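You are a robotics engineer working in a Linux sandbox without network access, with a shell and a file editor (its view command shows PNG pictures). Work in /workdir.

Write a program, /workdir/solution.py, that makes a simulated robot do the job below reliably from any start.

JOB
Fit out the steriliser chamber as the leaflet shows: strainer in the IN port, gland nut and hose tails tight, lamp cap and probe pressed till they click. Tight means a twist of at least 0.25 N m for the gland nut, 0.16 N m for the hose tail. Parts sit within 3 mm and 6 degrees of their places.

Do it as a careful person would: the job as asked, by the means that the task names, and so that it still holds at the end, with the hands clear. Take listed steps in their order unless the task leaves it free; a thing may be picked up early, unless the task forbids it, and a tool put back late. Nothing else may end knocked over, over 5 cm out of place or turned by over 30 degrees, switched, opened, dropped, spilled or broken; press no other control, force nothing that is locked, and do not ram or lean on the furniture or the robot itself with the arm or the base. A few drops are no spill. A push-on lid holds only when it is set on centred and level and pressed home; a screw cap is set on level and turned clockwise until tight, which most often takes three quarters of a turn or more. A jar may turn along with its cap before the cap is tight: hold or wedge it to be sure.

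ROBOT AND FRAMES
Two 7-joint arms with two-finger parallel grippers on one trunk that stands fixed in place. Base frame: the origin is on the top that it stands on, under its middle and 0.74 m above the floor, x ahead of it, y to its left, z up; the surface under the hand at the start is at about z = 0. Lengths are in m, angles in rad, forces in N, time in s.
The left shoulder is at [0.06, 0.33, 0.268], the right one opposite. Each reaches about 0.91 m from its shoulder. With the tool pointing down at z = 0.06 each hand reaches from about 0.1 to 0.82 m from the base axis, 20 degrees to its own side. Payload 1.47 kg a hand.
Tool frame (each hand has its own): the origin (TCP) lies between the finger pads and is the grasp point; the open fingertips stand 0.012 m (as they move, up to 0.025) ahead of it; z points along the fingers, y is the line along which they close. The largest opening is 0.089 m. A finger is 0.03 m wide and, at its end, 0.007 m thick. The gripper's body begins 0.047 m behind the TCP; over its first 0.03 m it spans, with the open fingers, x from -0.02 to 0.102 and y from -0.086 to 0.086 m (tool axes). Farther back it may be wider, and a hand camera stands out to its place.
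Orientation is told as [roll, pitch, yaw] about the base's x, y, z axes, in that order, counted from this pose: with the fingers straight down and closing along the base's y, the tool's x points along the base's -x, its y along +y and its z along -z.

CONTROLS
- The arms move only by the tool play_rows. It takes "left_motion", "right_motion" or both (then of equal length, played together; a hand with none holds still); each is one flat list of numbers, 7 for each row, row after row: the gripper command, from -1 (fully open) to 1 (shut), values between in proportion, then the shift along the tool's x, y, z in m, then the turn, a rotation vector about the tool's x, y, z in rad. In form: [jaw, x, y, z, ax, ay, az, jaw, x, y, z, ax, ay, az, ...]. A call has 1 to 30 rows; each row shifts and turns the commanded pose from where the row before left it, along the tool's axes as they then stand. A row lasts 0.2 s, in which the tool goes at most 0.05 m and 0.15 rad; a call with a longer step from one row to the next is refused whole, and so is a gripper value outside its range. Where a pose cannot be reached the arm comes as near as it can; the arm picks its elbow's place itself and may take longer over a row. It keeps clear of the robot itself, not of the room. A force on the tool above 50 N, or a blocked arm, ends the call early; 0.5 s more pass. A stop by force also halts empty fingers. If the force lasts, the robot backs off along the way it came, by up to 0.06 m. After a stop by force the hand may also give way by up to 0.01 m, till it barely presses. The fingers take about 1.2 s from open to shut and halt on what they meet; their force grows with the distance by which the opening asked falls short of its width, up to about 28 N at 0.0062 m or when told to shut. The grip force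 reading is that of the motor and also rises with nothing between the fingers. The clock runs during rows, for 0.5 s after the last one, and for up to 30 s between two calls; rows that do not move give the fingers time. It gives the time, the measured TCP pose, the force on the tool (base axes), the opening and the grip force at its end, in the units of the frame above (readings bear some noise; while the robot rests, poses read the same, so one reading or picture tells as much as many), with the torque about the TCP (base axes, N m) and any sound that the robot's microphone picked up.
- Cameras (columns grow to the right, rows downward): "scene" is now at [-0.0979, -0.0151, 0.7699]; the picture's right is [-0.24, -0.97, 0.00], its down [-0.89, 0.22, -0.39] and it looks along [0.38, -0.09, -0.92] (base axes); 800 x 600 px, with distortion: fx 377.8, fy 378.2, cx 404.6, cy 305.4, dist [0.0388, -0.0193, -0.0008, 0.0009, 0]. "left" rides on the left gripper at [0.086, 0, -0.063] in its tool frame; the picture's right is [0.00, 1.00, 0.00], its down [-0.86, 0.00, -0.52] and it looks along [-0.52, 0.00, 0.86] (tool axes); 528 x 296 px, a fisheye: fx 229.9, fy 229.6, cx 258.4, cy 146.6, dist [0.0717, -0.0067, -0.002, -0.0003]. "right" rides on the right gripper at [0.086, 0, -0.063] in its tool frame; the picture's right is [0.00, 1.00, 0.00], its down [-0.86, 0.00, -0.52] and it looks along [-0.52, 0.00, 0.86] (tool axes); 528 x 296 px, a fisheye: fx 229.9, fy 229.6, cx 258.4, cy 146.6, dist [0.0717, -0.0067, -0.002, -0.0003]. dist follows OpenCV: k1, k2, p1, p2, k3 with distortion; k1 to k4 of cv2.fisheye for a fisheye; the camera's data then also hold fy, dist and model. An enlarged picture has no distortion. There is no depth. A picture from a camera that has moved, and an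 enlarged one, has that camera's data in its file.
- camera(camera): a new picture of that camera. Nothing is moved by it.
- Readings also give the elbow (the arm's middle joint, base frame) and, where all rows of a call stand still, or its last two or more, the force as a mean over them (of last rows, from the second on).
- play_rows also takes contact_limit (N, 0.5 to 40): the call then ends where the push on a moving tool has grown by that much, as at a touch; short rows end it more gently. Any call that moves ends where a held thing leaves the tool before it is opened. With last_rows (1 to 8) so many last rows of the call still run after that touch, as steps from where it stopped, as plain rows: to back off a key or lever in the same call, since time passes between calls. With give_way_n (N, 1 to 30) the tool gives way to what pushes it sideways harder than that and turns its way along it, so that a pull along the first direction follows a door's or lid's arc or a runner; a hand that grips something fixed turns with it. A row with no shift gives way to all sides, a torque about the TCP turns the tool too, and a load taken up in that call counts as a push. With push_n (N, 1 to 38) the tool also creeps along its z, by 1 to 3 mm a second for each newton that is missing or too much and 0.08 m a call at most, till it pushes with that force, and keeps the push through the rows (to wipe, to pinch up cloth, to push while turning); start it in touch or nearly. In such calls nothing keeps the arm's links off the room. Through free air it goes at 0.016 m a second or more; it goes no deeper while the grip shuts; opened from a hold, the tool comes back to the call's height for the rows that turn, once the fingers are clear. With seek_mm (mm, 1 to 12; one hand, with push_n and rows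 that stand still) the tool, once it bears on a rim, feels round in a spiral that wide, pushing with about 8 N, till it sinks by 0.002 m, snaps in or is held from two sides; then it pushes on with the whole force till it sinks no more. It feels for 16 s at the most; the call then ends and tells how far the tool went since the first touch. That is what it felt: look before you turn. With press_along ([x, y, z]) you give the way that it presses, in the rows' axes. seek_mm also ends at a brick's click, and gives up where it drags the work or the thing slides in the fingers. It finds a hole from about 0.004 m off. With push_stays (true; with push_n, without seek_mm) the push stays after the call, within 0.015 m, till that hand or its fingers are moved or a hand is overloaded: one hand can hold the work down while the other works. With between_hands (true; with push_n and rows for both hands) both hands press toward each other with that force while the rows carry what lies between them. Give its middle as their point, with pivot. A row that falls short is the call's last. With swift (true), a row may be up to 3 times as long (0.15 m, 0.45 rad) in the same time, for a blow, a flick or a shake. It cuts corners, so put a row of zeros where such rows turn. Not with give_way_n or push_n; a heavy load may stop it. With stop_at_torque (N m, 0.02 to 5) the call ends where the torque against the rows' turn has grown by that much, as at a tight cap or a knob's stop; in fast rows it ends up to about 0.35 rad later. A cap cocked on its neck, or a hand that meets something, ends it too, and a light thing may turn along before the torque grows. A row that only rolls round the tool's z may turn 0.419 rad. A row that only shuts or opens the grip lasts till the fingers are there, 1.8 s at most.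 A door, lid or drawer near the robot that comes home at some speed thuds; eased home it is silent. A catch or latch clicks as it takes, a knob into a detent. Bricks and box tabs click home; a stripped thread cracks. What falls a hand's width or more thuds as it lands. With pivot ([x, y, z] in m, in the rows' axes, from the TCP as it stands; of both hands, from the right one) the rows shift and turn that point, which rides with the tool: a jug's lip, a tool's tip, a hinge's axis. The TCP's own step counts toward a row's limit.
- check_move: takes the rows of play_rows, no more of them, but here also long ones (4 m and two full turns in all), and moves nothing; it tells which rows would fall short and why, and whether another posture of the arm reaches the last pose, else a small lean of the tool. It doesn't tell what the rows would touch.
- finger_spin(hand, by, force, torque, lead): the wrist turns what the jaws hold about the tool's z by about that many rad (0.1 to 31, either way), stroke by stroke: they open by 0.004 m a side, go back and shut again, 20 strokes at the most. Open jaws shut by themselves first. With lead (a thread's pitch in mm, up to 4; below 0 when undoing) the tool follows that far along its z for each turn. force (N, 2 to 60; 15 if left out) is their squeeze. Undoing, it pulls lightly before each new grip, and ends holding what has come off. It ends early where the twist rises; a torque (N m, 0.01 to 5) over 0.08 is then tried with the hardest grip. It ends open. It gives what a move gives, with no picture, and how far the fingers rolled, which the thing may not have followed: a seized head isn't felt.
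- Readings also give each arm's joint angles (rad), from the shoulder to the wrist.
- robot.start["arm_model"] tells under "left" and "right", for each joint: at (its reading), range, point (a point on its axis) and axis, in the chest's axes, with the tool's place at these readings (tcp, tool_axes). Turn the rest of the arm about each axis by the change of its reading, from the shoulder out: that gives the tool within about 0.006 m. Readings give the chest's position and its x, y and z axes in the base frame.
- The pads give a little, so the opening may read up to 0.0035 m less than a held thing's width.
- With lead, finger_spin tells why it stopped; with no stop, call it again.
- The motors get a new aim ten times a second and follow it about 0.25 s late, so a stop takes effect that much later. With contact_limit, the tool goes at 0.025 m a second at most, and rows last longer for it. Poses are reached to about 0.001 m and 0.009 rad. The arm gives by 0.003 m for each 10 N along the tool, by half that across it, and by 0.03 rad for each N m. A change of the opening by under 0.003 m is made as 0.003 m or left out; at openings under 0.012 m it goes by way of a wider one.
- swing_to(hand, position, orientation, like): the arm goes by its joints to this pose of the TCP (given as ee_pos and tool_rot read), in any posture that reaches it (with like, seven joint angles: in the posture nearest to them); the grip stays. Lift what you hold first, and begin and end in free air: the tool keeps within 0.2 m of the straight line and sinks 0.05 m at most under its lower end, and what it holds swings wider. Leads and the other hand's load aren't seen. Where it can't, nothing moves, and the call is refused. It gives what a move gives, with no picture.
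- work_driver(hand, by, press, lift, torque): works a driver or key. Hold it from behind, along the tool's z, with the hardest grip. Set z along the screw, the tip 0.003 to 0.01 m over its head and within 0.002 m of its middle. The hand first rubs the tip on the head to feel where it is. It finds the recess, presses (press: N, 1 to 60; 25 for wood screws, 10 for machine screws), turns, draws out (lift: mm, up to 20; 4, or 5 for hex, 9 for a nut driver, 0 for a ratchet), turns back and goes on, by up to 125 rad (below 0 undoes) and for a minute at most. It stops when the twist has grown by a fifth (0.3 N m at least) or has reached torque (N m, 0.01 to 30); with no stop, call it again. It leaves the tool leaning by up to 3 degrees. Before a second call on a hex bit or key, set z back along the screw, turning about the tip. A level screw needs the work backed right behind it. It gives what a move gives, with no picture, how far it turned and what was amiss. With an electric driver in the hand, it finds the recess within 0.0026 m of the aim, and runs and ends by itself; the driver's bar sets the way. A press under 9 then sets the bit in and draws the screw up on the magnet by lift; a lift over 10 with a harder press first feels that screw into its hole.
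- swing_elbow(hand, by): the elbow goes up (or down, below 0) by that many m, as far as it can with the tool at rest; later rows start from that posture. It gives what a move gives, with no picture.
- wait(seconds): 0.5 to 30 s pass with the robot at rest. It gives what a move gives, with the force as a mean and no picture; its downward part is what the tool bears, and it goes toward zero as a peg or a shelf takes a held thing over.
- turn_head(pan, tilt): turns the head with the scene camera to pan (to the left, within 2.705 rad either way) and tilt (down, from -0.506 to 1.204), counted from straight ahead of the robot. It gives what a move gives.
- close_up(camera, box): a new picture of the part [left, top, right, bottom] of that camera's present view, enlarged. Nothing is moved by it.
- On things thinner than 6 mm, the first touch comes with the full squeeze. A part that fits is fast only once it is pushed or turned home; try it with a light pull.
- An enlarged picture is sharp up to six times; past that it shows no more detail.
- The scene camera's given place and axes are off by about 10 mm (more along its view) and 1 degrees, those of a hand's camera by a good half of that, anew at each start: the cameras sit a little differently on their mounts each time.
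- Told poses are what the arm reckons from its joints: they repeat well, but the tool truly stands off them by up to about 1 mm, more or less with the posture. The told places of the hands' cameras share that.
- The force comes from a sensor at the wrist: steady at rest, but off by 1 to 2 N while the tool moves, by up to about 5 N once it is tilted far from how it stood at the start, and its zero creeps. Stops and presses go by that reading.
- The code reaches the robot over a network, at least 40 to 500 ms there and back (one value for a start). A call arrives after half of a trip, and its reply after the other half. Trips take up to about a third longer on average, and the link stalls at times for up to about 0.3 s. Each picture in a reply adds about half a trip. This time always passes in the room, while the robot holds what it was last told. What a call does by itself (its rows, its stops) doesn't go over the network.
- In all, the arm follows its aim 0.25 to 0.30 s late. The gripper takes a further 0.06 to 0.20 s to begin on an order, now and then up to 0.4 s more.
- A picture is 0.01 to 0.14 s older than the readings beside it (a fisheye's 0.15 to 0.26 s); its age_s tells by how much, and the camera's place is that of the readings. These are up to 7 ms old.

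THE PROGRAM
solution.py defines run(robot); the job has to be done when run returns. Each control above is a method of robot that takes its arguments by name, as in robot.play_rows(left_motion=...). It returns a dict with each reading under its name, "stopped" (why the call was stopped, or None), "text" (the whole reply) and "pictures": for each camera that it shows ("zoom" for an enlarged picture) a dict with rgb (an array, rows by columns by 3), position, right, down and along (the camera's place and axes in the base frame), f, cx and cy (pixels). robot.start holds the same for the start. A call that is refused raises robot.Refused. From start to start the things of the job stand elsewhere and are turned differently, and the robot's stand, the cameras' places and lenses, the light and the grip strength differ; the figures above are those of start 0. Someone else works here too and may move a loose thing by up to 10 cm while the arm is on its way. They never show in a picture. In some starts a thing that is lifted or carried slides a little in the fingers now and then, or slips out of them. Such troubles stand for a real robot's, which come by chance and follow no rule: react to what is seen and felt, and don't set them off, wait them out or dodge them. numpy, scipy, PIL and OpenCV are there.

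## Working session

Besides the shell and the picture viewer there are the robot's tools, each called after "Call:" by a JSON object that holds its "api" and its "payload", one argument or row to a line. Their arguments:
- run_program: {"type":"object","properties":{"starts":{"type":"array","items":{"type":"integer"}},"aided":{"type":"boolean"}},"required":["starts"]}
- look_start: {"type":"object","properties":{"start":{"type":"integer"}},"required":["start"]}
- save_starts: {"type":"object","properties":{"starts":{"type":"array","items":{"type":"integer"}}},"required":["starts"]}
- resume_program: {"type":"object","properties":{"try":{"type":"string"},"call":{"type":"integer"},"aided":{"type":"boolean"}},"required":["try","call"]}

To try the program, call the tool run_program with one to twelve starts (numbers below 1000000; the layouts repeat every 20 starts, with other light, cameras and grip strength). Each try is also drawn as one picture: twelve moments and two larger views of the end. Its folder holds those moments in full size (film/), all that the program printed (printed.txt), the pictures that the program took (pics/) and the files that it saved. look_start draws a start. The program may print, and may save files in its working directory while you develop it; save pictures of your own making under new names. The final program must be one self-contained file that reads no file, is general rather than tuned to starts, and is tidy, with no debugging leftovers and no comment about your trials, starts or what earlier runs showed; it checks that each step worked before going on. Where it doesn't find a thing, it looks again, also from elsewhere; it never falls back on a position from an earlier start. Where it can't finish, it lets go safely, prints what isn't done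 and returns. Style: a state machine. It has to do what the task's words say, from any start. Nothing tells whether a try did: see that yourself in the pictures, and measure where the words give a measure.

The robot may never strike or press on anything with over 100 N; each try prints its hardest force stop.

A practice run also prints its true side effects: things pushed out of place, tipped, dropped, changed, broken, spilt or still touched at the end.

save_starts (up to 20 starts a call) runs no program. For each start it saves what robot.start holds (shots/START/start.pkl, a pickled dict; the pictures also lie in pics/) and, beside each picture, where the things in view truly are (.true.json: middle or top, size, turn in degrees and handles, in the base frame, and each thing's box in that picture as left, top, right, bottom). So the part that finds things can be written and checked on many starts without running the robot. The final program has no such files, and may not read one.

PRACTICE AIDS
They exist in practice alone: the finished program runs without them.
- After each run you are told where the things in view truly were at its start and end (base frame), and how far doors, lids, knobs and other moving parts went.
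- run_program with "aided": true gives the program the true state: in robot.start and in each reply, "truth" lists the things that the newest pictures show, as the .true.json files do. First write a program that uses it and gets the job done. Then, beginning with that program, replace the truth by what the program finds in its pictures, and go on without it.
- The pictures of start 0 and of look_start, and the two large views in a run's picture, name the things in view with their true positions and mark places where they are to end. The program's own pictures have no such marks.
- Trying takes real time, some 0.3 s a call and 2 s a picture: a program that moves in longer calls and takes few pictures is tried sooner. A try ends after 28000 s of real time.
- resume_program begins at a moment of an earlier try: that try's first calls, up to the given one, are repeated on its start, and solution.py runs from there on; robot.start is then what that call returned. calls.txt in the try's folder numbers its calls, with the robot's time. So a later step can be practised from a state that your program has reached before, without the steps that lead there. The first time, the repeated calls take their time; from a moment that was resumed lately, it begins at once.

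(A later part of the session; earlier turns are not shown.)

```bash
cd /workdir; wc -l src/*.py dev/*.py; cat src/a_geom.py src/b_kin.py src/c_shapes.py
```

```text
   81 src/a_geom.py
   58 src/b_kin.py
  148 src/c_shapes.py
  149 src/d_models.py
  167 src/e_vision.py
  158 src/f_rig.py
  159 src/g_world.py
  183 src/h_plan.py
  125 dev/base.py
   19 dev/e1.py
   39 dev/e2.py
   28 dev/e3.py
   11 dev/e4.py
    9 dev/e5.py
   14 dev/e6.py
   14 dev/e7.py
   40 dev/e8.py
   28 dev/e9.py
   36 dev/fit1.py
    8 dev/fit2.py
   52 dev/fit3.py
   56 dev/fit4.py
   20 dev/g1.py
   20 dev/g2.py
   20 dev/g3.py
   40 dev/lib.py
   18 dev/mont.py
   14 dev/t1.py
   12 dev/t2.py
   10 dev/t3.py
   48 dev/t4.py
   10 dev/t5.py
   20 dev/t6.py
   25 dev/truthw.py
 1839 total
"""Fit out the steriliser chamber as its leaflet shows."""
import functools
import math
from dataclasses import dataclass, field

import cv2
import numpy as np
from scipy import ndimage
from scipy.optimize import least_squares
from scipy.sparse.csgraph import dijkstra
from scipy.spatial.transform import Rotation

HANDS = ("left", "right")
SIDE = {"left": 1.0, "right": -1.0}
UP = np.array([0.0, 0.0, 1.0])
FINGERS_DOWN = np.diag([-1.0, 1.0, -1.0])


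# ---------------------------------------------------------------- geometry

def vec(*values):
    return np.array(values, float)


def length(v):
    return np.linalg.norm(v, axis=-1)


def unit(v):
    return v / (length(v)[..., None] + 1e-12)


def wrap(angle):
    return (angle + np.pi) % (2 * np.pi) - np.pi


def turn(rotvec):
    return Rotation.from_rotvec(rotvec).as_matrix()


def rotvec_of(matrix):
    return Rotation.from_matrix(matrix).as_rotvec()


def about_z(angle):
    return turn(np.multiply.outer(angle, UP))


def about_y(angle):
    return turn(np.multiply.outer(angle, vec(0, 1, 0)))


def pose(position, rotation=None):
    """A 4 x 4 pose, or a stack of them."""
    rotation = np.eye(3) if rotation is None else np.asarray(rotation)
    position = np.asarray(position, float)
    out = np.zeros(np.broadcast_shapes(position.shape[:-1], rotation.shape[:-2]) + (4, 4))
    out[..., :3, :3], out[..., :3, 3], out[..., 3, 3] = rotation, position, 1.0
    return out


def shifted(frame, offset):
    """The pose moved by an offset in base axes."""
    return pose(frame[..., :3, 3] + offset, frame[..., :3, :3])


def apply(frame, points):
    return points @ np.swapaxes(frame[..., :3, :3], -1, -2) + frame[..., None, :3, 3]


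def inverse(frame):
    return np.linalg.inv(frame)


def tool_rotation(yaw, tilt=0.0):
    """Fingers down and closing level; the camera lies opposite the yaw, raised by the tilt."""
    return about_z(yaw) @ about_y(tilt) @ FINGERS_DOWN


def grid(*axes):
    return np.stack(np.meshgrid(*axes, indexing="ij"), -1).reshape(-1, len(axes))


# ---------------------------------------------------------------- arm model

class Chain:
    """Forward and inverse kinematics of one arm, for many poses at once."""

    def __init__(self, hand, start):
        model = start["arm_model"][hand]
        chest = pose(start["chest position"], np.array(start["chest axes"]).T)
        self.side = SIDE[hand]
        self.at = np.array(model["at"])
        self.low, self.high = np.array(model["range"]).T
        self.points = apply(chest, np.array(model["point"]))
        self.axes = unit(np.array(model["axis"]) @ chest[:3, :3].T)
        self.tool = chest @ pose(model["tcp"], turn(rotvec_of(np.array(model["tool_axes"]).T)))
        self.shoulder = self.points[0]

    def forward(self, q):
        """Tool poses, joint points and joint axes for rows of joint angles."""
        q = np.atleast_2d(q)
        frame = np.tile(np.eye(4), (len(q), 1, 1))
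        points, axes = np.empty((2, len(q), 7, 3))
        for j, (point, axis) in enumerate(zip(self.points, self.axes)):
            points[:, j] = frame[:, :3, :3] @ point + frame[:, :3, 3]
            axes[:, j] = frame[:, :3, :3] @ axis
            rotation = turn(np.outer(q[:, j] - self.at[j], axis))
            frame = frame @ pose(point - rotation @ point, rotation)
        return frame @ self.tool, points, axes

    def natural(self, goals):
        """A rough posture with the elbow up, to start the search from."""
        wrist = goals[:, :3, 3] - 0.2 * goals[:, :3, 2] - self.shoulder
        q = np.tile(vec(0, -0.4, 0, 2.1, 0, 1.2, 0), (len(goals), 1))
        q[:, 0] = -self.side * np.arctan2(wrist[:, 1], wrist[:, 0])
        reached, _, axes = self.forward(q)
        error = rotvec_of(goals[:, :3, :3] @ np.swapaxes(reached[:, :3, :3], 1, 2))
        q[:, 6] = (error * axes[:, 6]).sum(1)
        return q

    def solve(self, goals, seed=None):
        """Joint angles for the poses, and how far they stay from the limits (below 0: no solution)."""
        goals = goals.reshape(-1, 4, 4)
        free = seed is None
        q = self.natural(goals) if free else np.array(np.broadcast_to(seed, (len(goals), 7)))
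        weight = vec(1, 1, 0.0 if free else 1, 1, 1, 1, 1)
        for _ in range(30 if free else 12):
            reached, points, axes = self.forward(q)
            error = np.hstack([goals[:, :3, 3] - reached[:, :3, 3],
                               0.3 * rotvec_of(goals[:, :3, :3] @ np.swapaxes(reached[:, :3, :3], 1, 2))])
            jac = np.concatenate([np.cross(axes, reached[:, None, :3, 3] - points), 0.3 * axes], 2) * weight[:, None]
            gram = np.swapaxes(jac, 1, 2) @ jac + 1e-4 * np.eye(6)
            step = (jac @ np.linalg.solve(gram, error[..., None]))[..., 0]
            q += step * np.minimum(1, 0.4 / (np.abs(step).max(1, keepdims=True) + 1e-9))
            if free:
                q[:, 6] = wrap(q[:, 6])
        margin = np.minimum(q - self.low, self.high - q).min(1)
        return q, np.where(length(error) < 0.001, margin, -1.0)


# ---------------------------------------------------------------- shapes

@dataclass
class Box:
    frame: np.ndarray
    half: np.ndarray
    opaque = True

    def at(self, frame):
        return Box(frame @ self.frame, self.half)

    def local(self, points):
        return (points - self.frame[:3, 3]) @ self.frame[:3, :3]

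    def distance(self, points):
        over = np.abs(self.local(points)) - self.half
        return length(np.maximum(over, 0)) + np.minimum(over.max(-1), 0)

    def contains(self, points):
        return (np.abs(self.local(points)) < self.half - 0.0002).all(-1)

    def edges(self, eye, spacing):
        """Points on the edges and the edges' directions there."""
        points, tangents = [], []
        for axis in range(3):
            count = int(2 * self.half[axis] / spacing) + 1
            spans = [vec(-h, h) for h in self.half]
            spans[axis] = ((np.arange(count) + 0.5) / count * 2 - 1) * self.half[axis]
            points.append(grid(*spans))
            tangents.append(np.tile(np.eye(3)[axis], (4 * count, 1)))
        return apply(self.frame, np.vstack(points)), np.vstack(tangents) @ self.frame[:3, :3].T

    def skin(self, spacing):
        """Points all over the surface."""
        points = grid(*[np.linspace(-h, h, int(np.ceil(2 * h / spacing)) + 1) for h in self.half])
        return apply(self.frame, points[(np.abs(points) > self.half - 1e-6).any(1)])


@dataclass
class Round:
    """A body of revolution about its z axis; outside and bore are rows of (height, radius)."""
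    frame: np.ndarray
    outside: np.ndarray
    bore: np.ndarray
    opaque: bool = True

    @property
    def half(self):
        return vec(self.outside[:, 1].max(), self.outside[:, 1].max(), self.outside[-1, 0])

    def at(self, frame):
        return Round(frame @ self.frame, self.outside, self.bore, self.opaque)

    def local(self, points):
        points = (points - self.frame[:3, 3]) @ self.frame[:3, :3]
        return np.hypot(points[..., 0], points[..., 1]), points[..., 2]

    def distance(self, points):
        radius, height = self.local(points)
        out, over = radius - self.half[0], np.abs(height) - self.half[2]
        return np.hypot(np.maximum(out, 0), np.maximum(over, 0)) + np.minimum(np.maximum(out, over), 0)

    def contains(self, points):
        radius, height = self.local(points)
        inside = (np.abs(height) < self.half[2] - 0.0002) & (radius < np.interp(height, *self.outside.T) - 0.0002)
        if len(self.bore):
            inside &= radius > np.interp(height, *self.bore.T, left=-1, right=-1) + 0.0002
        return inside

    def edges(self, eye, spacing):
        """Points on the rims and on the outline seen from the eye, and their directions."""
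        eye = (eye - self.frame[:3, 3]) @ self.frame[:3, :3]
        points, tangents = [], []
        for height, radius in np.vstack([self.outside, self.bore]):
            angle = np.linspace(0, 2 * np.pi, int(2 * np.pi * radius / spacing) + 4, endpoint=False)
            points.append(np.c_[radius * np.cos(angle), radius * np.sin(angle), np.full(len(angle), height)])
            tangents.append(np.c_[-np.sin(angle), np.cos(angle), 0 * angle])
        for (z0, r0), (z1, r1) in zip(self.outside[:-1], self.outside[1:]):
            grazing = (r0 + (r1 - r0) * (eye[2] - z0) / (z1 - z0)) / (math.hypot(eye[0], eye[1]) + 1e-9)
            if abs(grazing) < 1:
                count = int((z1 - z0) / spacing) + 1
                share = (np.arange(count)[:, None] + 0.5) / count
                for angle in math.atan2(eye[1], eye[0]) + vec(-1, 1) * math.acos(grazing):
                    low, high = (vec(r * math.cos(angle), r * math.sin(angle), z) for z, r in ((z0, r0), (z1, r1)))
                    points.append(low + share * (high - low))
                    tangents.append(np.tile(unit(high - low), (count, 1)))
        return apply(self.frame, np.vstack(points)), np.vstack(tangents) @ self.frame[:3, :3].T

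    def skin(self, spacing):
        """Points all over the outer surface."""
        heights = np.linspace(-self.half[2], self.half[2], int(2 * self.half[2] / spacing) + 2)
        height, angle = grid(heights, np.arange(12) * np.pi / 6).T
        radius = np.interp(height, *self.outside.T)
        return apply(self.frame, np.c_[radius * np.cos(angle), radius * np.sin(angle), height])


def box(x, y, z):
    """A box from its spans in mm."""
    spans = np.array([x, y, z], float) / 1000
    return Box(pose(spans.mean(1)), np.abs(spans[:, 1] - spans[:, 0]) / 2)


def lathe(outside, bore=(), at=(0, 0), opaque=True):
    """An upright body of revolution from (height, radius) pairs in mm."""
    middle = vec((outside[0][0] + outside[-1][0]) / 2, 0)
    rows = [(np.reshape(pairs, (-1, 2)) - middle) / 1000 for pairs in (outside, bore)]
    return Round(pose(vec(*at, middle[0]) / 1000), *rows, opaque)


def rod(start, end, radius):
    """A cylinder between two points, in m."""
    along = np.subtract(end, start)
    half = length(along) / 2
    return Round(pose(start + along / 2, frame_along(along)), np.array([[-half, radius], [half, radius]]), np.zeros((0, 2)))


def frame_along(axis):
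    """The least turn that lays z along the axis."""
    normal = np.cross(UP, unit(axis))
    if length(normal) < 1e-9:
        return np.eye(3) if axis[2] > 0 else FINGERS_DOWN
    return turn(unit(normal) * math.acos(unit(axis)[2]))


def placed(solids, frame):
    return [solid.at(frame) for solid in solids]


def hidden(points, eye, solids):
    """Which points lie behind one of the solids, seen from the eye."""
    ways = eye - points
    far, ways = length(ways), unit(ways)
    covered = np.zeros(len(points), bool)
    for solid in solids:
        if not solid.opaque:
            continue
        size = length(solid.half)
        towards = solid.frame[:3, 3] - points
        nearest = (towards * ways).sum(1)
        near = ~covered & (length(towards - nearest[:, None] * ways) < size) & (nearest > -size) & (nearest < far + size)
        if near.any():
            first = np.maximum(nearest[near] - size, 0.0006)
            last = np.minimum(nearest[near] + size, far[near] - 0.005)
            steps = first[:, None] + np.outer(np.maximum(last - first, 0), np.linspace(0, 1, 40) ** 1.5)
            covered[near] = solid.contains(points[near, None] + steps[..., None] * ways[near, None]).any(1)
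    return covered
```

```bash
cd /workdir; cat src/d_models.py src/e_vision.py
```

```text
# ---------------------------------------------------------------- the robot's and the job's things

FULL_OPENING = 0.0888
CAMERA_TILT = math.radians(31.1)
CAMERA_MOUNT = pose([0.086, 0, -0.063], about_y(-CAMERA_TILT) @ about_z(np.pi / 2))


def fingertip(opening):
    """How far the fingertips stand ahead of the TCP; they swing on 55 mm links."""
    return math.sqrt(0.055 ** 2 - (opening / 2 - 0.008935) ** 2) - 0.030039


def finger_solids(opening):
    """Pad, plate and rib of both fingers."""
    half, tip = 500 * opening + 0.1, 1000 * fingertip(opening) - 0.2
    return [box((-wide, wide), (side * (half + inner), side * (half + outer)), (tip - 50, tip - short))
            for side in (-1, 1)
            for wide, inner, outer, short in ((14, 0, 1.8, 0.8), (15.2, 1.8, 7, 0), (11, 7, 12.7, 19))]


def hand_solids(opening):
    """Knuckles, body and wrist."""
    half, tip = 500 * opening, 1000 * fingertip(opening)
    wide = max(half + 44, 62)
    return [*(box((-15, 15), (side * (half + 3), side * (half + 32)), (tip - 60, tip - 37)) for side in (-1, 1)),
            box((-14, 14), (-wide, wide), (-72, -28)), box((-22, 22), (-52, 52), (-85, -47)),
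            box((-37, 37), (-52, 52), (-155, -80)), box((-57, -33), (-22, 22), (-122, -82)),
            lathe([(-190, 40), (-155, 40)])]


CAMERA_SOLIDS = [box((74, 110), (-15, 15), (-104, -60)), box((35, 80), (-15, 15), (-130, -92))]
ARM_FOOT = [lathe([(0, 65), (12, 65)]), lathe([(12, 50), (150, 50)]), lathe([(150, 90), (330, 90)]),
            box((-115, -40), (-30, 30), (0, 60))]
MAST = [lathe([(0, 53), (52, 53)]), lathe([(52, 42), (85, 42)]), box((-95, 73), (-31, 31), (82, 102)),
        rod(vec(0, 0, 0.1), vec(-0.1, 0, 0.8), 0.026)]

NECK = vec(0, 0, 0.105)
IN_PORT = vec(0, 0.080, 0.056)
OUT_PORT = vec(0, -0.080, 0.090)
PROBE_PORT = vec(-0.058, 0, 0.055)



def threaded_port(y, foot, top):
    return [lathe([(foot, 11.1), (top - 11.6, 11.1)], at=(0, y)),
            lathe([(top - 11.6, 9.9), (top, 9.6)], [(top - 30, 6.7), (top - 0.7, 6.7), (top, 7.5)], at=(0, y))]


CHAMBER = [box((-85, 50), (-115, 115), (0, 9)), lathe([(9, 32.4), (13, 32.4)]), lathe([(13, 24.9), (93, 24.9)]),
           lathe([(93, 16.5), (105, 16.3)], [(60, 11.75), (103.9, 11.75), (105, 13)]),
           *threaded_port(80, 9, 56), *threaded_port(-80, 49, 90),
           lathe([(9, 8.9), (55, 8.9)], [(20, 3.6), (53.6, 3.6), (55, 5)], at=(-58, 0)),
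           rod(vec(0, 0.02, 0.020), vec(0, 0.075, 0.020), 0.007), rod(vec(0, -0.02, 0.060), vec(0, -0.075, 0.060), 0.007),
           rod(vec(-0.02, 0, 0.0285), vec(-0.055, 0, 0.0285), 0.0035)]
LEAFLET = [Box(pose([-0.019, 0, 0.1315], about_y(0.52)), vec(0.002, 0.21, 0.1525))]
BLOCK = [box((-100, 100), (-28, 28), (0, 28))]
CARTON = [box((-75, 75), (-65, 65), (0, 115))]


@dataclass
class Kind:
    """A kind of part. Its frame lies under its middle as it stands in the chamber, with z up."""
    name: str
    solids: list
    width: float        # across the place where it is gripped
    zone: tuple         # heights between which it may be gripped
    tip: float          # height of the fingertips in a grip from above
    squeeze: float = 0.007
    stands: bool = True

    @property
    def height(self):
        return max(solid.frame[2, 3] + solid.half[2] for solid in self.solids)

    @property
    def radius(self):
        return max(solid.half[0] for solid in self.solids)


SLEEVE = Kind("quartz sleeve", [lathe([(0, 9.5), (2, 11), (100, 11)], [(100, 9)], opaque=False)], 0.022, (0.085, 0.1), 0.0895)
SEAL = Kind("sleeve seal", [lathe([(0, 16.5), (8, 16.5)], [(0, 11.3), (7, 11.3), (8, 12.3)])], 0.033, (0, 0.008), 0.0015, 0.0012)
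NUT = Kind("gland nut", [lathe([(0, 24.6), (20, 24.6), (22, 23.8)], [(0, 11.6), (21.3, 11.6), (22, 12.4)])], 0.050, (0, 0.022), 0.004)
LAMP = Kind("purple lamp", [lathe([(0, 7.5), (119, 7.5)])], 0.015, (0.1, 0.119), 0.105)
CAP = Kind("lamp cap", [lathe([(0, 14), (27.5, 14), (31, 10)])], 0.028, (0.002, 0.027), 0.008)
STRAINER = Kind("inlet strainer", [lathe([(0, 6), (32, 6)])], 0.012, (0.018, 0.032), 0.021)
TAIL = Kind("hose tail", [lathe([(0, 15.7), (18.5, 15.7), (23, 6.5)], [(0, 10.5), (12, 10.5)]), lathe([(23, 6), (46, 5.5)])],
            0.032, (0, 0.019), 0.003)
PROBE = Kind("temperature probe", [lathe([(0, 3), (21, 3)]), lathe([(21, 9.5), (42, 9.5), (45, 7)])],
             0.019, (0.022, 0.043), 0.028, stands=False)


@dataclass
class Step:
    """One step of the leaflet; heights are those of the part's foot."""
    name: str
    kind: Kind
    place: np.ndarray
    entry: float        # where it first meets the chamber
    deep: float         # how far the fingers take it
    home: float         # where it ends
    finish: str         # drop, press or screw
    effort: float = 0.0


STEPS = [Step("quartz sleeve in the neck", SLEEVE, NECK, 0.105, 0.018, 0.018, "drop"),
         Step("seal over the sleeve", SEAL, NECK, 0.118, 0.106, 0.105, "drop"),
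         Step("gland nut tight", NUT, NECK, 0.118, 0.098, 0.096, "screw", 0.36),
         Step("lamp in the sleeve", LAMP, NECK, 0.118, 0.021, 0.021, "drop"),
         Step("lamp cap clicked on", CAP, NECK, 0.140, 0.120, 0.120, "press"),
         Step("strainer in the IN port", STRAINER, IN_PORT, 0.056, 0.037, 0.024, "drop"),
         Step("hose tail tight on IN", TAIL, IN_PORT, 0.056, 0.048, 0.045, "screw", 0.25),
         Step("hose tail tight on OUT", TAIL, OUT_PORT, 0.090, 0.082, 0.079, "screw", 0.25),
         Step("probe clicked in", PROBE, PROBE_PORT, 0.055, 0.040, 0.034, "press")]


def seat_of(step, chamber):
    return chamber @ pose([*step.place[:2], step.home])


@dataclass(eq=False)
class Part:
    kind: Kind
    frame: np.ndarray = None
    fitted: bool = False
    moves: int = 0      # how often it was set down on the table

    @property
    def upright(self):
        return self.frame[2, 2] > 0.7

    @property
    def middle(self):
        return apply(self.frame, UP[None] * self.kind.height / 2)[0]


def lying(kind, values):
    """The pose of a part on its side, from its middle's x and y and the way its top points."""
    return pose([values[0], values[1], kind.radius], about_z(values[2]) @ about_y(np.pi / 2) @ about_z(np.pi)) \
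        @ pose(-UP * kind.height / 2)


def resting(kind, frame):
    """The pose, standing or lying on the table, that is nearest to the frame."""
    middle = apply(frame, UP[None] * kind.height / 2)[0]
    if frame[2, 2] > 0.7:
        return pose(middle * [1, 1, 0])
    return lying(kind, [*middle[:2], math.atan2(frame[1, 2], frame[0, 2])])


# ---------------------------------------------------------------- pictures

class View:
    """A picture with its lens and its camera's pose, corrected for the way the camera sits on its mount."""

    def __init__(self, picture, correction=np.eye(4)):
        self.rgb = picture["rgb"]
        axes = np.array([picture["right"], picture["down"], picture["along"]], float).T
        self.told = pose(picture["position"], turn(rotvec_of(axes)))
        self.frame = self.told @ correction
        self.focal = vec(picture["f"], picture.get("fy", picture["f"]))
        self.centre = vec(picture["cx"], picture["cy"])
        self.model, self.dist = picture.get("model"), picture.get("dist")
        self.size = vec(*self.rgb.shape[1::-1])
        self.blockers = []
        self._tensor = None

    @property
    def eye(self):
        return self.frame[:3, 3]

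    def lens(self, points):
        """Pixels of points given in the camera's frame."""
        flat = points[..., :2] / np.maximum(points[..., 2:], 1e-3)
        if self.model == "fisheye":
            angle = np.arctan2(length(points[..., :2]), points[..., 2])
            flat = unit(points[..., :2]) * (angle * np.polyval([*self.dist[::-1], 1], angle ** 2))[..., None]
        elif self.model == "radial":
            k1, k2, p1, p2, k3 = self.dist
            x, y = flat[..., 0], flat[..., 1]
            square = np.minimum(x * x + y * y, 2.5)
            scale = np.polyval([k3, k2, k1, 1], square)
            flat = np.stack([x * scale + 2 * p1 * x * y + p2 * (square + 2 * x * x),
                             y * scale + 2 * p2 * x * y + p1 * (square + 2 * y * y)], -1)
        return flat * self.focal + self.centre

    def project(self, points):
        return self.lens((points - self.eye) @ self.frame[:3, :3])

    def shows(self, pixels, border=2):
        return ((pixels > border) & (pixels < self.size - 1 - border)).all(-1)

    def tensor(self):
        """Edge strength, and edge direction as a doubled angle, at each pixel; the noise level is 1."""
        if self._tensor is None:
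            image = cv2.GaussianBlur(np.log(self.rgb.astype(np.float32) + 60), (0, 0), 1.0)
            across, down = cv2.Sobel(image, -1, 1, 0), cv2.Sobel(image, -1, 0, 1)
            xx, yy, xy = (across * across).sum(2), (down * down).sum(2), (across * down).sum(2)
            noise = 4 * np.median(xx + yy) + 0.002
            self._tensor = np.dstack([xx + yy, xx - yy, 2 * xy]) / np.float32(noise)
        return self._tensor


def sample(image, pixels):
    pixels = pixels.astype(np.float32)
    rows = pixels.reshape(-1, pixels.shape[-2], 2)
    values = np.concatenate([cv2.remap(image, rows[i:i + 30000], None, cv2.INTER_LINEAR)
                             for i in range(0, len(rows), 30000)])
    return values.reshape(pixels.shape[:-1] + image.shape[2:])


class Outline:
    """The edges of some solids that a view should show when the solids stand at a pose in its camera's frame."""

    def __init__(self, view, solids, relative, spacing):
        self.view = view
        eye = inverse(relative)[:3, 3]
        points, tangents = map(np.vstack, zip(*(solid.edges(eye, spacing) for solid in solids)))
        seen = apply(relative, points)
        pixels = view.lens(seen)
        along = view.lens(seen + 1e-4 * tangents @ relative[:3, :3].T) - pixels
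        keep = view.shows(pixels, 4) & (seen[:, 2] > 0.02)
        keep[keep] = ~hidden(points[keep], eye, solids)
        keep[keep] = ~hidden(apply(view.frame, seen[keep]), view.eye, view.blockers)
        self.points, self.pixels = points[keep], pixels[keep]
        self.normals = unit(along[keep, ::-1] * vec(1, -1))
        self.doubled = np.c_[self.normals[:, 0] ** 2 - self.normals[:, 1] ** 2, 2 * self.normals.prod(1)]
        self.scale = view.focal[0] / np.abs(relative[2, 3])

    def agreement(self, relatives, blur):
        """How well the picture's edges run along the outline, from -1 to 1, at each of many poses."""
        if len(self.points) < 8:
            return np.zeros(len(relatives))
        tensor = self.view.tensor()
        directions = cv2.GaussianBlur(tensor[..., 1:] / (tensor[..., :1] + 1), (0, 0), max(blur * self.scale, 0.5))
        values = sample(directions, self.view.lens(apply(relatives, self.points)))
        return (values * self.doubled).sum(-1).mean(-1)

    def match(self, reach):
        """Finds the picture's edge beside each point of the outline, and how much to trust it."""
        self.targets, self.trust = self.pixels, np.zeros(len(self.points))
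        if not len(self.points):
            return
        span = max(reach * self.scale, 1.5)
        offsets = np.linspace(-span, span, 2 * int(2 * span) + 1)
        tensor = sample(self.view.tensor(), self.pixels[:, None] + self.normals[:, None] * offsets[:, None])
        aligned = (tensor[..., 1:] * self.doubled[:, None]).sum(-1)
        strength = np.sqrt(np.maximum(tensor[..., 0] + aligned, 0) / 2)
        before, here, after = strength[:, :-2], strength[:, 1:-1], strength[:, 2:]
        quality = np.clip(aligned / (tensor[..., 0] + 2), 0, 1)[:, 1:-1] ** 3 * ((here >= before) & (here > after))
        merit = quality * here ** 0.5 * np.exp(-1.5 * (offsets[1:-1] / span) ** 2)
        pick = np.arange(len(merit)), merit.argmax(1)
        bend = np.minimum(before[pick] - 2 * here[pick] + after[pick], -1e-6)
        fine = np.clip((before[pick] - after[pick]) / bend / 2, -0.5, 0.5) * (offsets[1] - offsets[0])
        self.targets = self.pixels + self.normals * (offsets[1:-1][pick[1]] + fine)[:, None]
        self.trust = quality[pick]

    def misfit(self, relative):
        """Distance in m from each point of the outline to the edge that it was matched with."""
        return ((self.view.lens(apply(relative, self.points)) - self.targets) * self.normals).sum(1) / self.scale


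def refine(sightings, values, spread, reaches, spacing=0.002, prior=None):
    """Fits values to the edges in pictures; a sighting is (view, solids, values -> pose in the camera's frame).

    Returns the values and the share of the outline that lies on an edge of the picture."""
    values = np.array(values, float)
    prior = values.copy() if prior is None else prior
    for reach in reaches:
        outlines = [Outline(view, solids, relative(values), spacing) for view, solids, relative in sightings]
        for outline in outlines:
            outline.match(reach)
        trust = np.concatenate([outline.trust for outline in outlines])
        if len(trust) < 8:
            return values, 0.0

        def misfit(trial):
            return np.concatenate([o.misfit(s[2](trial)) for o, s in zip(outlines, sightings)])

        errors = misfit(values)
        slopes = np.array([misfit(values + 0.01 * step) - errors for step in np.diag(spread)]).T / 0.01
        change = np.zeros(len(values))
        for width in reach * vec(0.6, 0.4, 0.3, 0.25, 0.25):
            weight = trust / (1 + ((errors + slopes @ change) / width) ** 2) ** 2 * spacing / 0.01 / 0.0003 ** 2
            change = np.linalg.solve(slopes.T @ (slopes * weight[:, None]) + np.eye(len(values)),
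                                     (prior - values) / spread - slopes.T @ (weight * errors))
        values += change * spread
        errors += slopes @ change
    return values, float(np.mean(trust / (1 + (errors / (0.5 * reaches[-1])) ** 4)))


def nudge(values):
    """A small change of pose from three shifts and a rotation vector."""
    return pose(values[:3], turn(values[3:6]))


def standing(values):
    """The pose of a thing on the table from x, y and its turn."""
    return pose([values[0], values[1], 0], about_z(values[2]))


def spread_over(*halves, step):
    """Shifts on a grid, out to the given distance along each axis."""
    return grid(*[np.arange(-round(half / step), round(half / step) + 1) * step for half in halves])


def sweep(view, solids, frames, shifts, step, spacing=0.003):
    """Tries each pose at all the shifts; returns the pose whose outline agrees best, and how well."""
    to_camera, best = inverse(view.frame), (frames[0], -1.0)
    for frame in frames:
        trials = shifted(frame, shifts)
        scores = Outline(view, solids, to_camera @ frame, spacing).agreement(to_camera @ trials, step / 2)
        if scores.max() > best[1]:
            best = trials[scores.argmax()], float(scores.max())
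    return best
```

```bash
cd /workdir; cat src/f_rig.py src/g_world.py
```

```text
# ---------------------------------------------------------------- the robot

class Setback(Exception):
    """Something did not work; the step may be tried again."""


class Rig:
    """The robot with its latest readings."""

    def __init__(self, robot):
        self.robot = robot
        self.readings = dict(robot.start)
        self.settled = True
        self.arms = [Arm(self, hand) for hand in HANDS]

    def call(self, control, **arguments):
        reply = getattr(self.robot, control)(**arguments)
        self.readings.update(reply)
        if control in ("play_rows", "swing_to"):
            self.settled = False
        return reply

    def settle(self):
        if not self.settled:
            self.call("wait", seconds=0.5)
            self.settled = True

    def picture(self, camera, region=None):
        self.settle()
        if region is None:
            return self.call("camera", camera=camera)["pictures"][camera]
        return self.call("close_up", camera=camera, box=region)["pictures"]["zoom"]

    def other(self, arm):
        return self.arms[arm is self.arms[0]]


def region_round(view, points, margin):
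    """The part of a view that holds the points with a margin in m round them, or None."""
    pixels = view.project(points)
    if not view.shows(pixels.mean(0), 4):
        return None
    border = margin * view.focal[0] / length(points - view.eye).min()
    half = max((np.ptp(pixels, axis=0) / 2 + border).max(), view.size[0] / 20)
    middle = (pixels.min(0) + pixels.max(0)) / 2
    return [int(v) for v in (*np.maximum(middle - half, 0), *np.minimum(middle + half, view.size))]


class Arm:
    """One arm with its hand, its camera and the pose that it was last told to take."""

    def __init__(self, rig, hand):
        self.rig, self.hand = rig, hand
        self.chain = Chain(hand, rig.readings)
        self.lens = rig.readings["pictures"][hand]
        self.correction = None
        self.aim = self.tool
        self.opening = FULL_OPENING
        self.part = None        # what it holds
        self.hold = None        # that part's pose in the tool frame

    def reading(self, name):
        return np.array(self.rig.readings[f"{self.hand}_{name}"], float)

    @property
    def tool(self):
        return pose(self.reading("ee_pos"), Rotation.from_euler("xyz", self.reading("tool_rot")).as_matrix() @ FINGERS_DOWN)

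    @property
    def joints(self):
        return self.reading("joint angles")

    @property
    def width(self):
        return float(self.reading("grip_width"))

    def rows_to(self, goal, step, angle):
        """Rows that lead straight from the present aim to the goal."""
        shift = goal[:3, 3] - self.aim[:3, 3]
        rotvec = rotvec_of(self.aim[:3, :3].T @ goal[:3, :3])
        count = int(max(length(shift) / step, length(rotvec) / angle)) + 1
        return [np.r_[shift / count @ self.aim[:3, :3] @ turn(rotvec * i / count), rotvec / count] for i in range(count)]

    def motion(self, rows):
        jaw = float(np.clip(1 - 2 * self.opening / FULL_OPENING, -1, 1))
        return {f"{self.hand}_motion": [float(value) for row in rows for value in (jaw, *row)]}

    def play(self, rows, **options):
        """Plays the rows; returns why they were stopped, or None."""
        for first in range(0, len(rows), 30):
            stopped = self.rig.call("play_rows", **self.motion(rows[first:first + 30]), **options)["stopped"]
            if stopped:
                return stopped
        return None

    def glide(self, goal, step=0.03, angle=0.12, **options):
        """Goes straight to the goal; returns why it was stopped short of it, or None."""
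        begin = self.aim
        stopped = self.play(self.rows_to(goal, step, angle), **options)
        self.aim = goal
        if stopped:
            way = np.r_[goal[:3, 3] - begin[:3, 3], 0.05 * rotvec_of(goal[:3, :3] @ begin[:3, :3].T)]
            gone = np.r_[self.tool[:3, 3] - begin[:3, 3], 0.05 * rotvec_of(self.tool[:3, :3] @ begin[:3, :3].T)]
            way *= gone @ way / (way @ way + 1e-12)
            self.aim = pose(begin[:3, 3] + way[:3], turn(way[3:] / 0.05) @ begin[:3, :3])
        if not same_pose(self.aim, self.tool, 0.004, 0.04):
            self.aim = self.tool
            return stopped or "it fell short"
        return stopped

    def move(self, goal, **options):
        stopped = self.glide(goal, **options)
        if stopped:
            raise Setback(f"the {self.hand} hand was stopped: {stopped}")

    def can_glide(self, goal):
        reply = self.rig.call("check_move", **self.motion(self.rows_to(goal, 0.04, 0.4)))
        return not reply[f"{self.hand} hand would fall short"]

    def swing(self, goal, joints):
        orientation = Rotation.from_matrix(goal[:3, :3] @ FINGERS_DOWN).as_euler("xyz")
        try:
            stopped = self.rig.call("swing_to", hand=self.hand, position=goal[:3, 3].tolist(),
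                                    orientation=orientation.tolist(), like=joints.tolist())["stopped"]
        except self.rig.robot.Refused as refusal:
            raise Setback(f"the {self.hand} arm cannot swing there: {refusal}")
        self.aim = goal
        if stopped or not same_pose(goal, self.tool, 0.01, 0.06):
            self.aim = self.tool
            raise Setback(f"the {self.hand} arm's swing fell short: {stopped}")

    def grip(self, opening):
        opening = float(np.clip(opening, 0, FULL_OPENING))
        if abs(opening - self.opening) > 0.001:
            self.opening = opening
            self.play([np.zeros(6)])

    def view(self, picture, obstacles=()):
        view = View(picture, np.eye(4) if self.correction is None else self.correction)
        view.tool = view.told @ inverse(CAMERA_MOUNT)
        view.opening = self.width
        view.blockers = [*obstacles, *placed(finger_solids(self.width) + hand_solids(self.width)[:4], view.tool)]
        return view

    def look(self, points=None, margin=0.0, obstacles=()):
        """A picture from the hand's camera, enlarged round the points if there are any."""
        region = None
        if points is not None:
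            wide = self.view(self.lens)
            wide.frame = self.aim @ CAMERA_MOUNT @ inverse(wide.told) @ wide.frame
            region = region_round(wide, np.atleast_2d(points), margin)
        return self.view(self.rig.picture(self.hand, region), obstacles)


def same_pose(a, b, distance, angle):
    return length(a[:3, 3] - b[:3, 3]) < distance and length(rotvec_of(a[:3, :3] @ b[:3, :3].T)) < angle


# ---------------------------------------------------------------- the table and the ways across it

LINK_RADII = (0.07, 0.07, 0.06, 0.05)


@functools.cache
def hand_cloud(millimetres):
    """Points on the fingertips, and on the rest of the hand."""
    opening = millimetres / 1000
    tips = np.vstack([solid.skin(0.005) for solid in finger_solids(opening)])
    rest = np.vstack([solid.skin(0.014) for solid in hand_solids(opening) + CAMERA_SOLIDS])
    return tips[tips[:, 2] > -0.01], rest


def load_cloud(kind, hold):
    return apply(hold, np.vstack([solid.skin(0.008) for solid in kind.solids]))


def nearest(points, solids):
    """For each set of points, the least distance to any of the solids, told up to 0.03 m."""
    middles = points.mean(1)
    reach = length(points - middles[:, None]).max(1) + 0.03
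    gaps = np.full(len(points), 0.03)
    for solid in solids:
        near = solid.distance(middles) < reach
        if near.any():
            gaps[near] = np.minimum(gaps[near], solid.distance(points[near]).min(1))
    return gaps


class World:
    """Where things are, as far as they have been seen."""

    def __init__(self, rig):
        self.rig = rig
        self.chamber = None
        self.block = None
        self.scenery = []
        self.parts = [Part(step.kind) for step in STEPS]
        self.stand = MAST + [s for arm in rig.arms for s in placed(ARM_FOOT, pose(arm.chain.shoulder * [1, 1, 0]))]

    def things(self, without=None):
        """All that stands on the table, but for one part."""
        solids = self.stand + self.scenery
        for shape, frame in [(CHAMBER, self.chamber), (BLOCK, self.block),
                             *((part.kind.solids, part.frame) for part in self.parts if part is not without)]:
            if frame is not None:
                solids += placed(shape, frame)
        return solids

    @staticmethod
    def arm_solids(arm, joints):
        tools, points, _ = arm.chain.forward(joints)
        corners = points[0, [1, 2, 3, 4, 6]]
        links = [rod(a - unit(b - a) * 0.04, b + unit(b - a) * 0.04, radius)
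                 for a, b, radius in zip(corners[:-1], corners[1:], LINK_RADII)]
        return links + placed([box((-60, 112), (-90, 90), (-160, 25))], tools[0])

    def clearance(self, arm, tools, joints, opening, solids, load=None):
        """The room left round the fingertips, round the rest of the hand and round the links."""
        tips, rest = hand_cloud(round(1000 * opening))
        tips, rest = apply(tools, tips if load is None else np.vstack([tips, load])), apply(tools, rest)
        corners = arm.chain.forward(joints)[1][:, [1, 2, 3, 4, 6]]
        others = [s for s in solids if length(s.frame[:2, 3] - arm.chain.shoulder[:2]) > 0.09]
        links = np.full(len(tools), 0.03)
        for i, radius in enumerate(LINK_RADII):
            points = np.linspace(corners[:, i], corners[:, i + 1], 8, axis=1)
            gaps = [solid.distance(points).min(1) for solid in others] + [points[..., 2].min(1)]
            links = np.minimum(links, np.min(gaps, 0) - radius)
        return (np.where(tips[..., 2].min(1) > 0.0003, nearest(tips, solids), -1),
                np.minimum(nearest(rest, solids), rest[..., 2].min(1)), links)

    def route(self, arm, begin, end, opening, solids, load=None):
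        """The quickest chain of (pose, posture) from begin to end that keeps well clear of the solids, or None."""

        def room(postures):
            tools = arm.chain.forward(postures)[0]
            return np.min(self.clearance(arm, tools, postures, opening, solids, load), 0)

        def free(first, last):
            postures = np.linspace(first, last, int(np.abs(last - first).max() / 0.05) + 3)
            gaps = room(postures)
            places = arm.chain.forward(postures)[0][:, :3, 3]
            from_ends = length(places[:, None] - places[[0, -1]])
            return (gaps >= np.minimum((gaps[[0, -1]] - 0.002 + 0.15 * from_ends).min(1), 0.018)).all()

        stops = [begin, end, *self.waypoints(arm, begin, end)]
        postures = np.array([posture for _, posture in stops])
        times = np.abs(postures[:, None] - postures).max(2) + 1.2
        times[2:][room(postures[2:]) < 0.015] = np.inf
        tested = set()
        while True:
            total, before = dijkstra(times, indices=0, return_predecessors=True)
            if np.isinf(total[1]):
                return None
            path = [1]
            while path[0]:
                path.insert(0, before[path[0]])
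            for leg in zip(path[:-1], path[1:]):
                if leg not in tested and not free(*postures[list(leg)]):
                    times[leg] = np.inf
                    break
                tested.add(leg)
            else:
                return [stops[i] for i in path[1:]]

    @staticmethod
    def waypoints(arm, begin, end):
        """Poses above both ends of a journey, and postures with the hand drawn in."""
        stops = []
        for frame, posture in (begin, end):
            frames = shifted(frame, np.outer([0.04, 0.1, 0.18, 0.28], UP))
            solutions, margins = arm.chain.solve(frames, posture)
            stops += [stop for *stop, margin in zip(frames, solutions, margins) if margin > 0.02]
        for share in (0, 0.5, 1):
            between = begin[1] + share * (end[1] - begin[1])
            for lean, elbow, wrist in ((-0.45, 2.3, 1.3), (-0.1, 1.7, 1.54)):
                posture = vec(between[0], lean, 0, elbow, 0, wrist, between[6])
                stops.append((arm.chain.forward(posture)[0][0], posture))
        return stops

    def travel(self, arm, goal, joints):
        """Takes the arm to the goal by a free route."""
        other = self.rig.other(arm)
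        stops = self.route(arm, (arm.aim, arm.joints), (goal, joints), max(arm.opening, arm.width),
                           self.things(arm.part) + self.arm_solids(other, other.joints),
                           arm.part and load_cloud(arm.part.kind, arm.hold))
        if not stops:
            raise Setback(f"no free way for the {arm.hand} arm")
        for frame, posture in stops:
            if np.abs(posture - arm.joints).max() < 0.7 and length((frame - arm.aim)[:2, 3]) < 0.015 and arm.can_glide(frame):
                arm.move(frame)
                continue
            for leg in self.legs(arm, arm.joints, posture)[:-1]:
                arm.swing(arm.chain.forward(leg)[0][0], leg)
            arm.swing(frame, posture)

    def legs(self, arm, first, last):
        """Cuts a swing that would bow far from the straight line, so that it runs as foreseen."""
        places = arm.chain.forward(np.linspace(first, last, 21))[0][:, :3, 3]
        bow = length(places - np.linspace(places[0], places[-1], 21)).max()
        if bow < 0.15 and places[:, 2].min() > places[[0, -1], 2].min() - 0.035:
            return [last]
        return self.legs(arm, first, (first + last) / 2) + self.legs(arm, (first + last) / 2, last)

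    @staticmethod
    def parking(arm):
        """Out to the arm's own side, with its camera on the table round its foot."""
        bearing = arm.chain.side * 1.05
        frame = pose(arm.chain.shoulder + [0.36 * math.cos(bearing), 0.36 * math.sin(bearing), 0.05],
                     tool_rotation(bearing + np.pi))
        return frame, arm.chain.solve(frame)[0][0]

    def park(self, arm):
        frame, joints = self.parking(arm)
        if not same_pose(arm.aim, frame, 0.01, 0.1):
            self.travel(arm, frame, joints)
```

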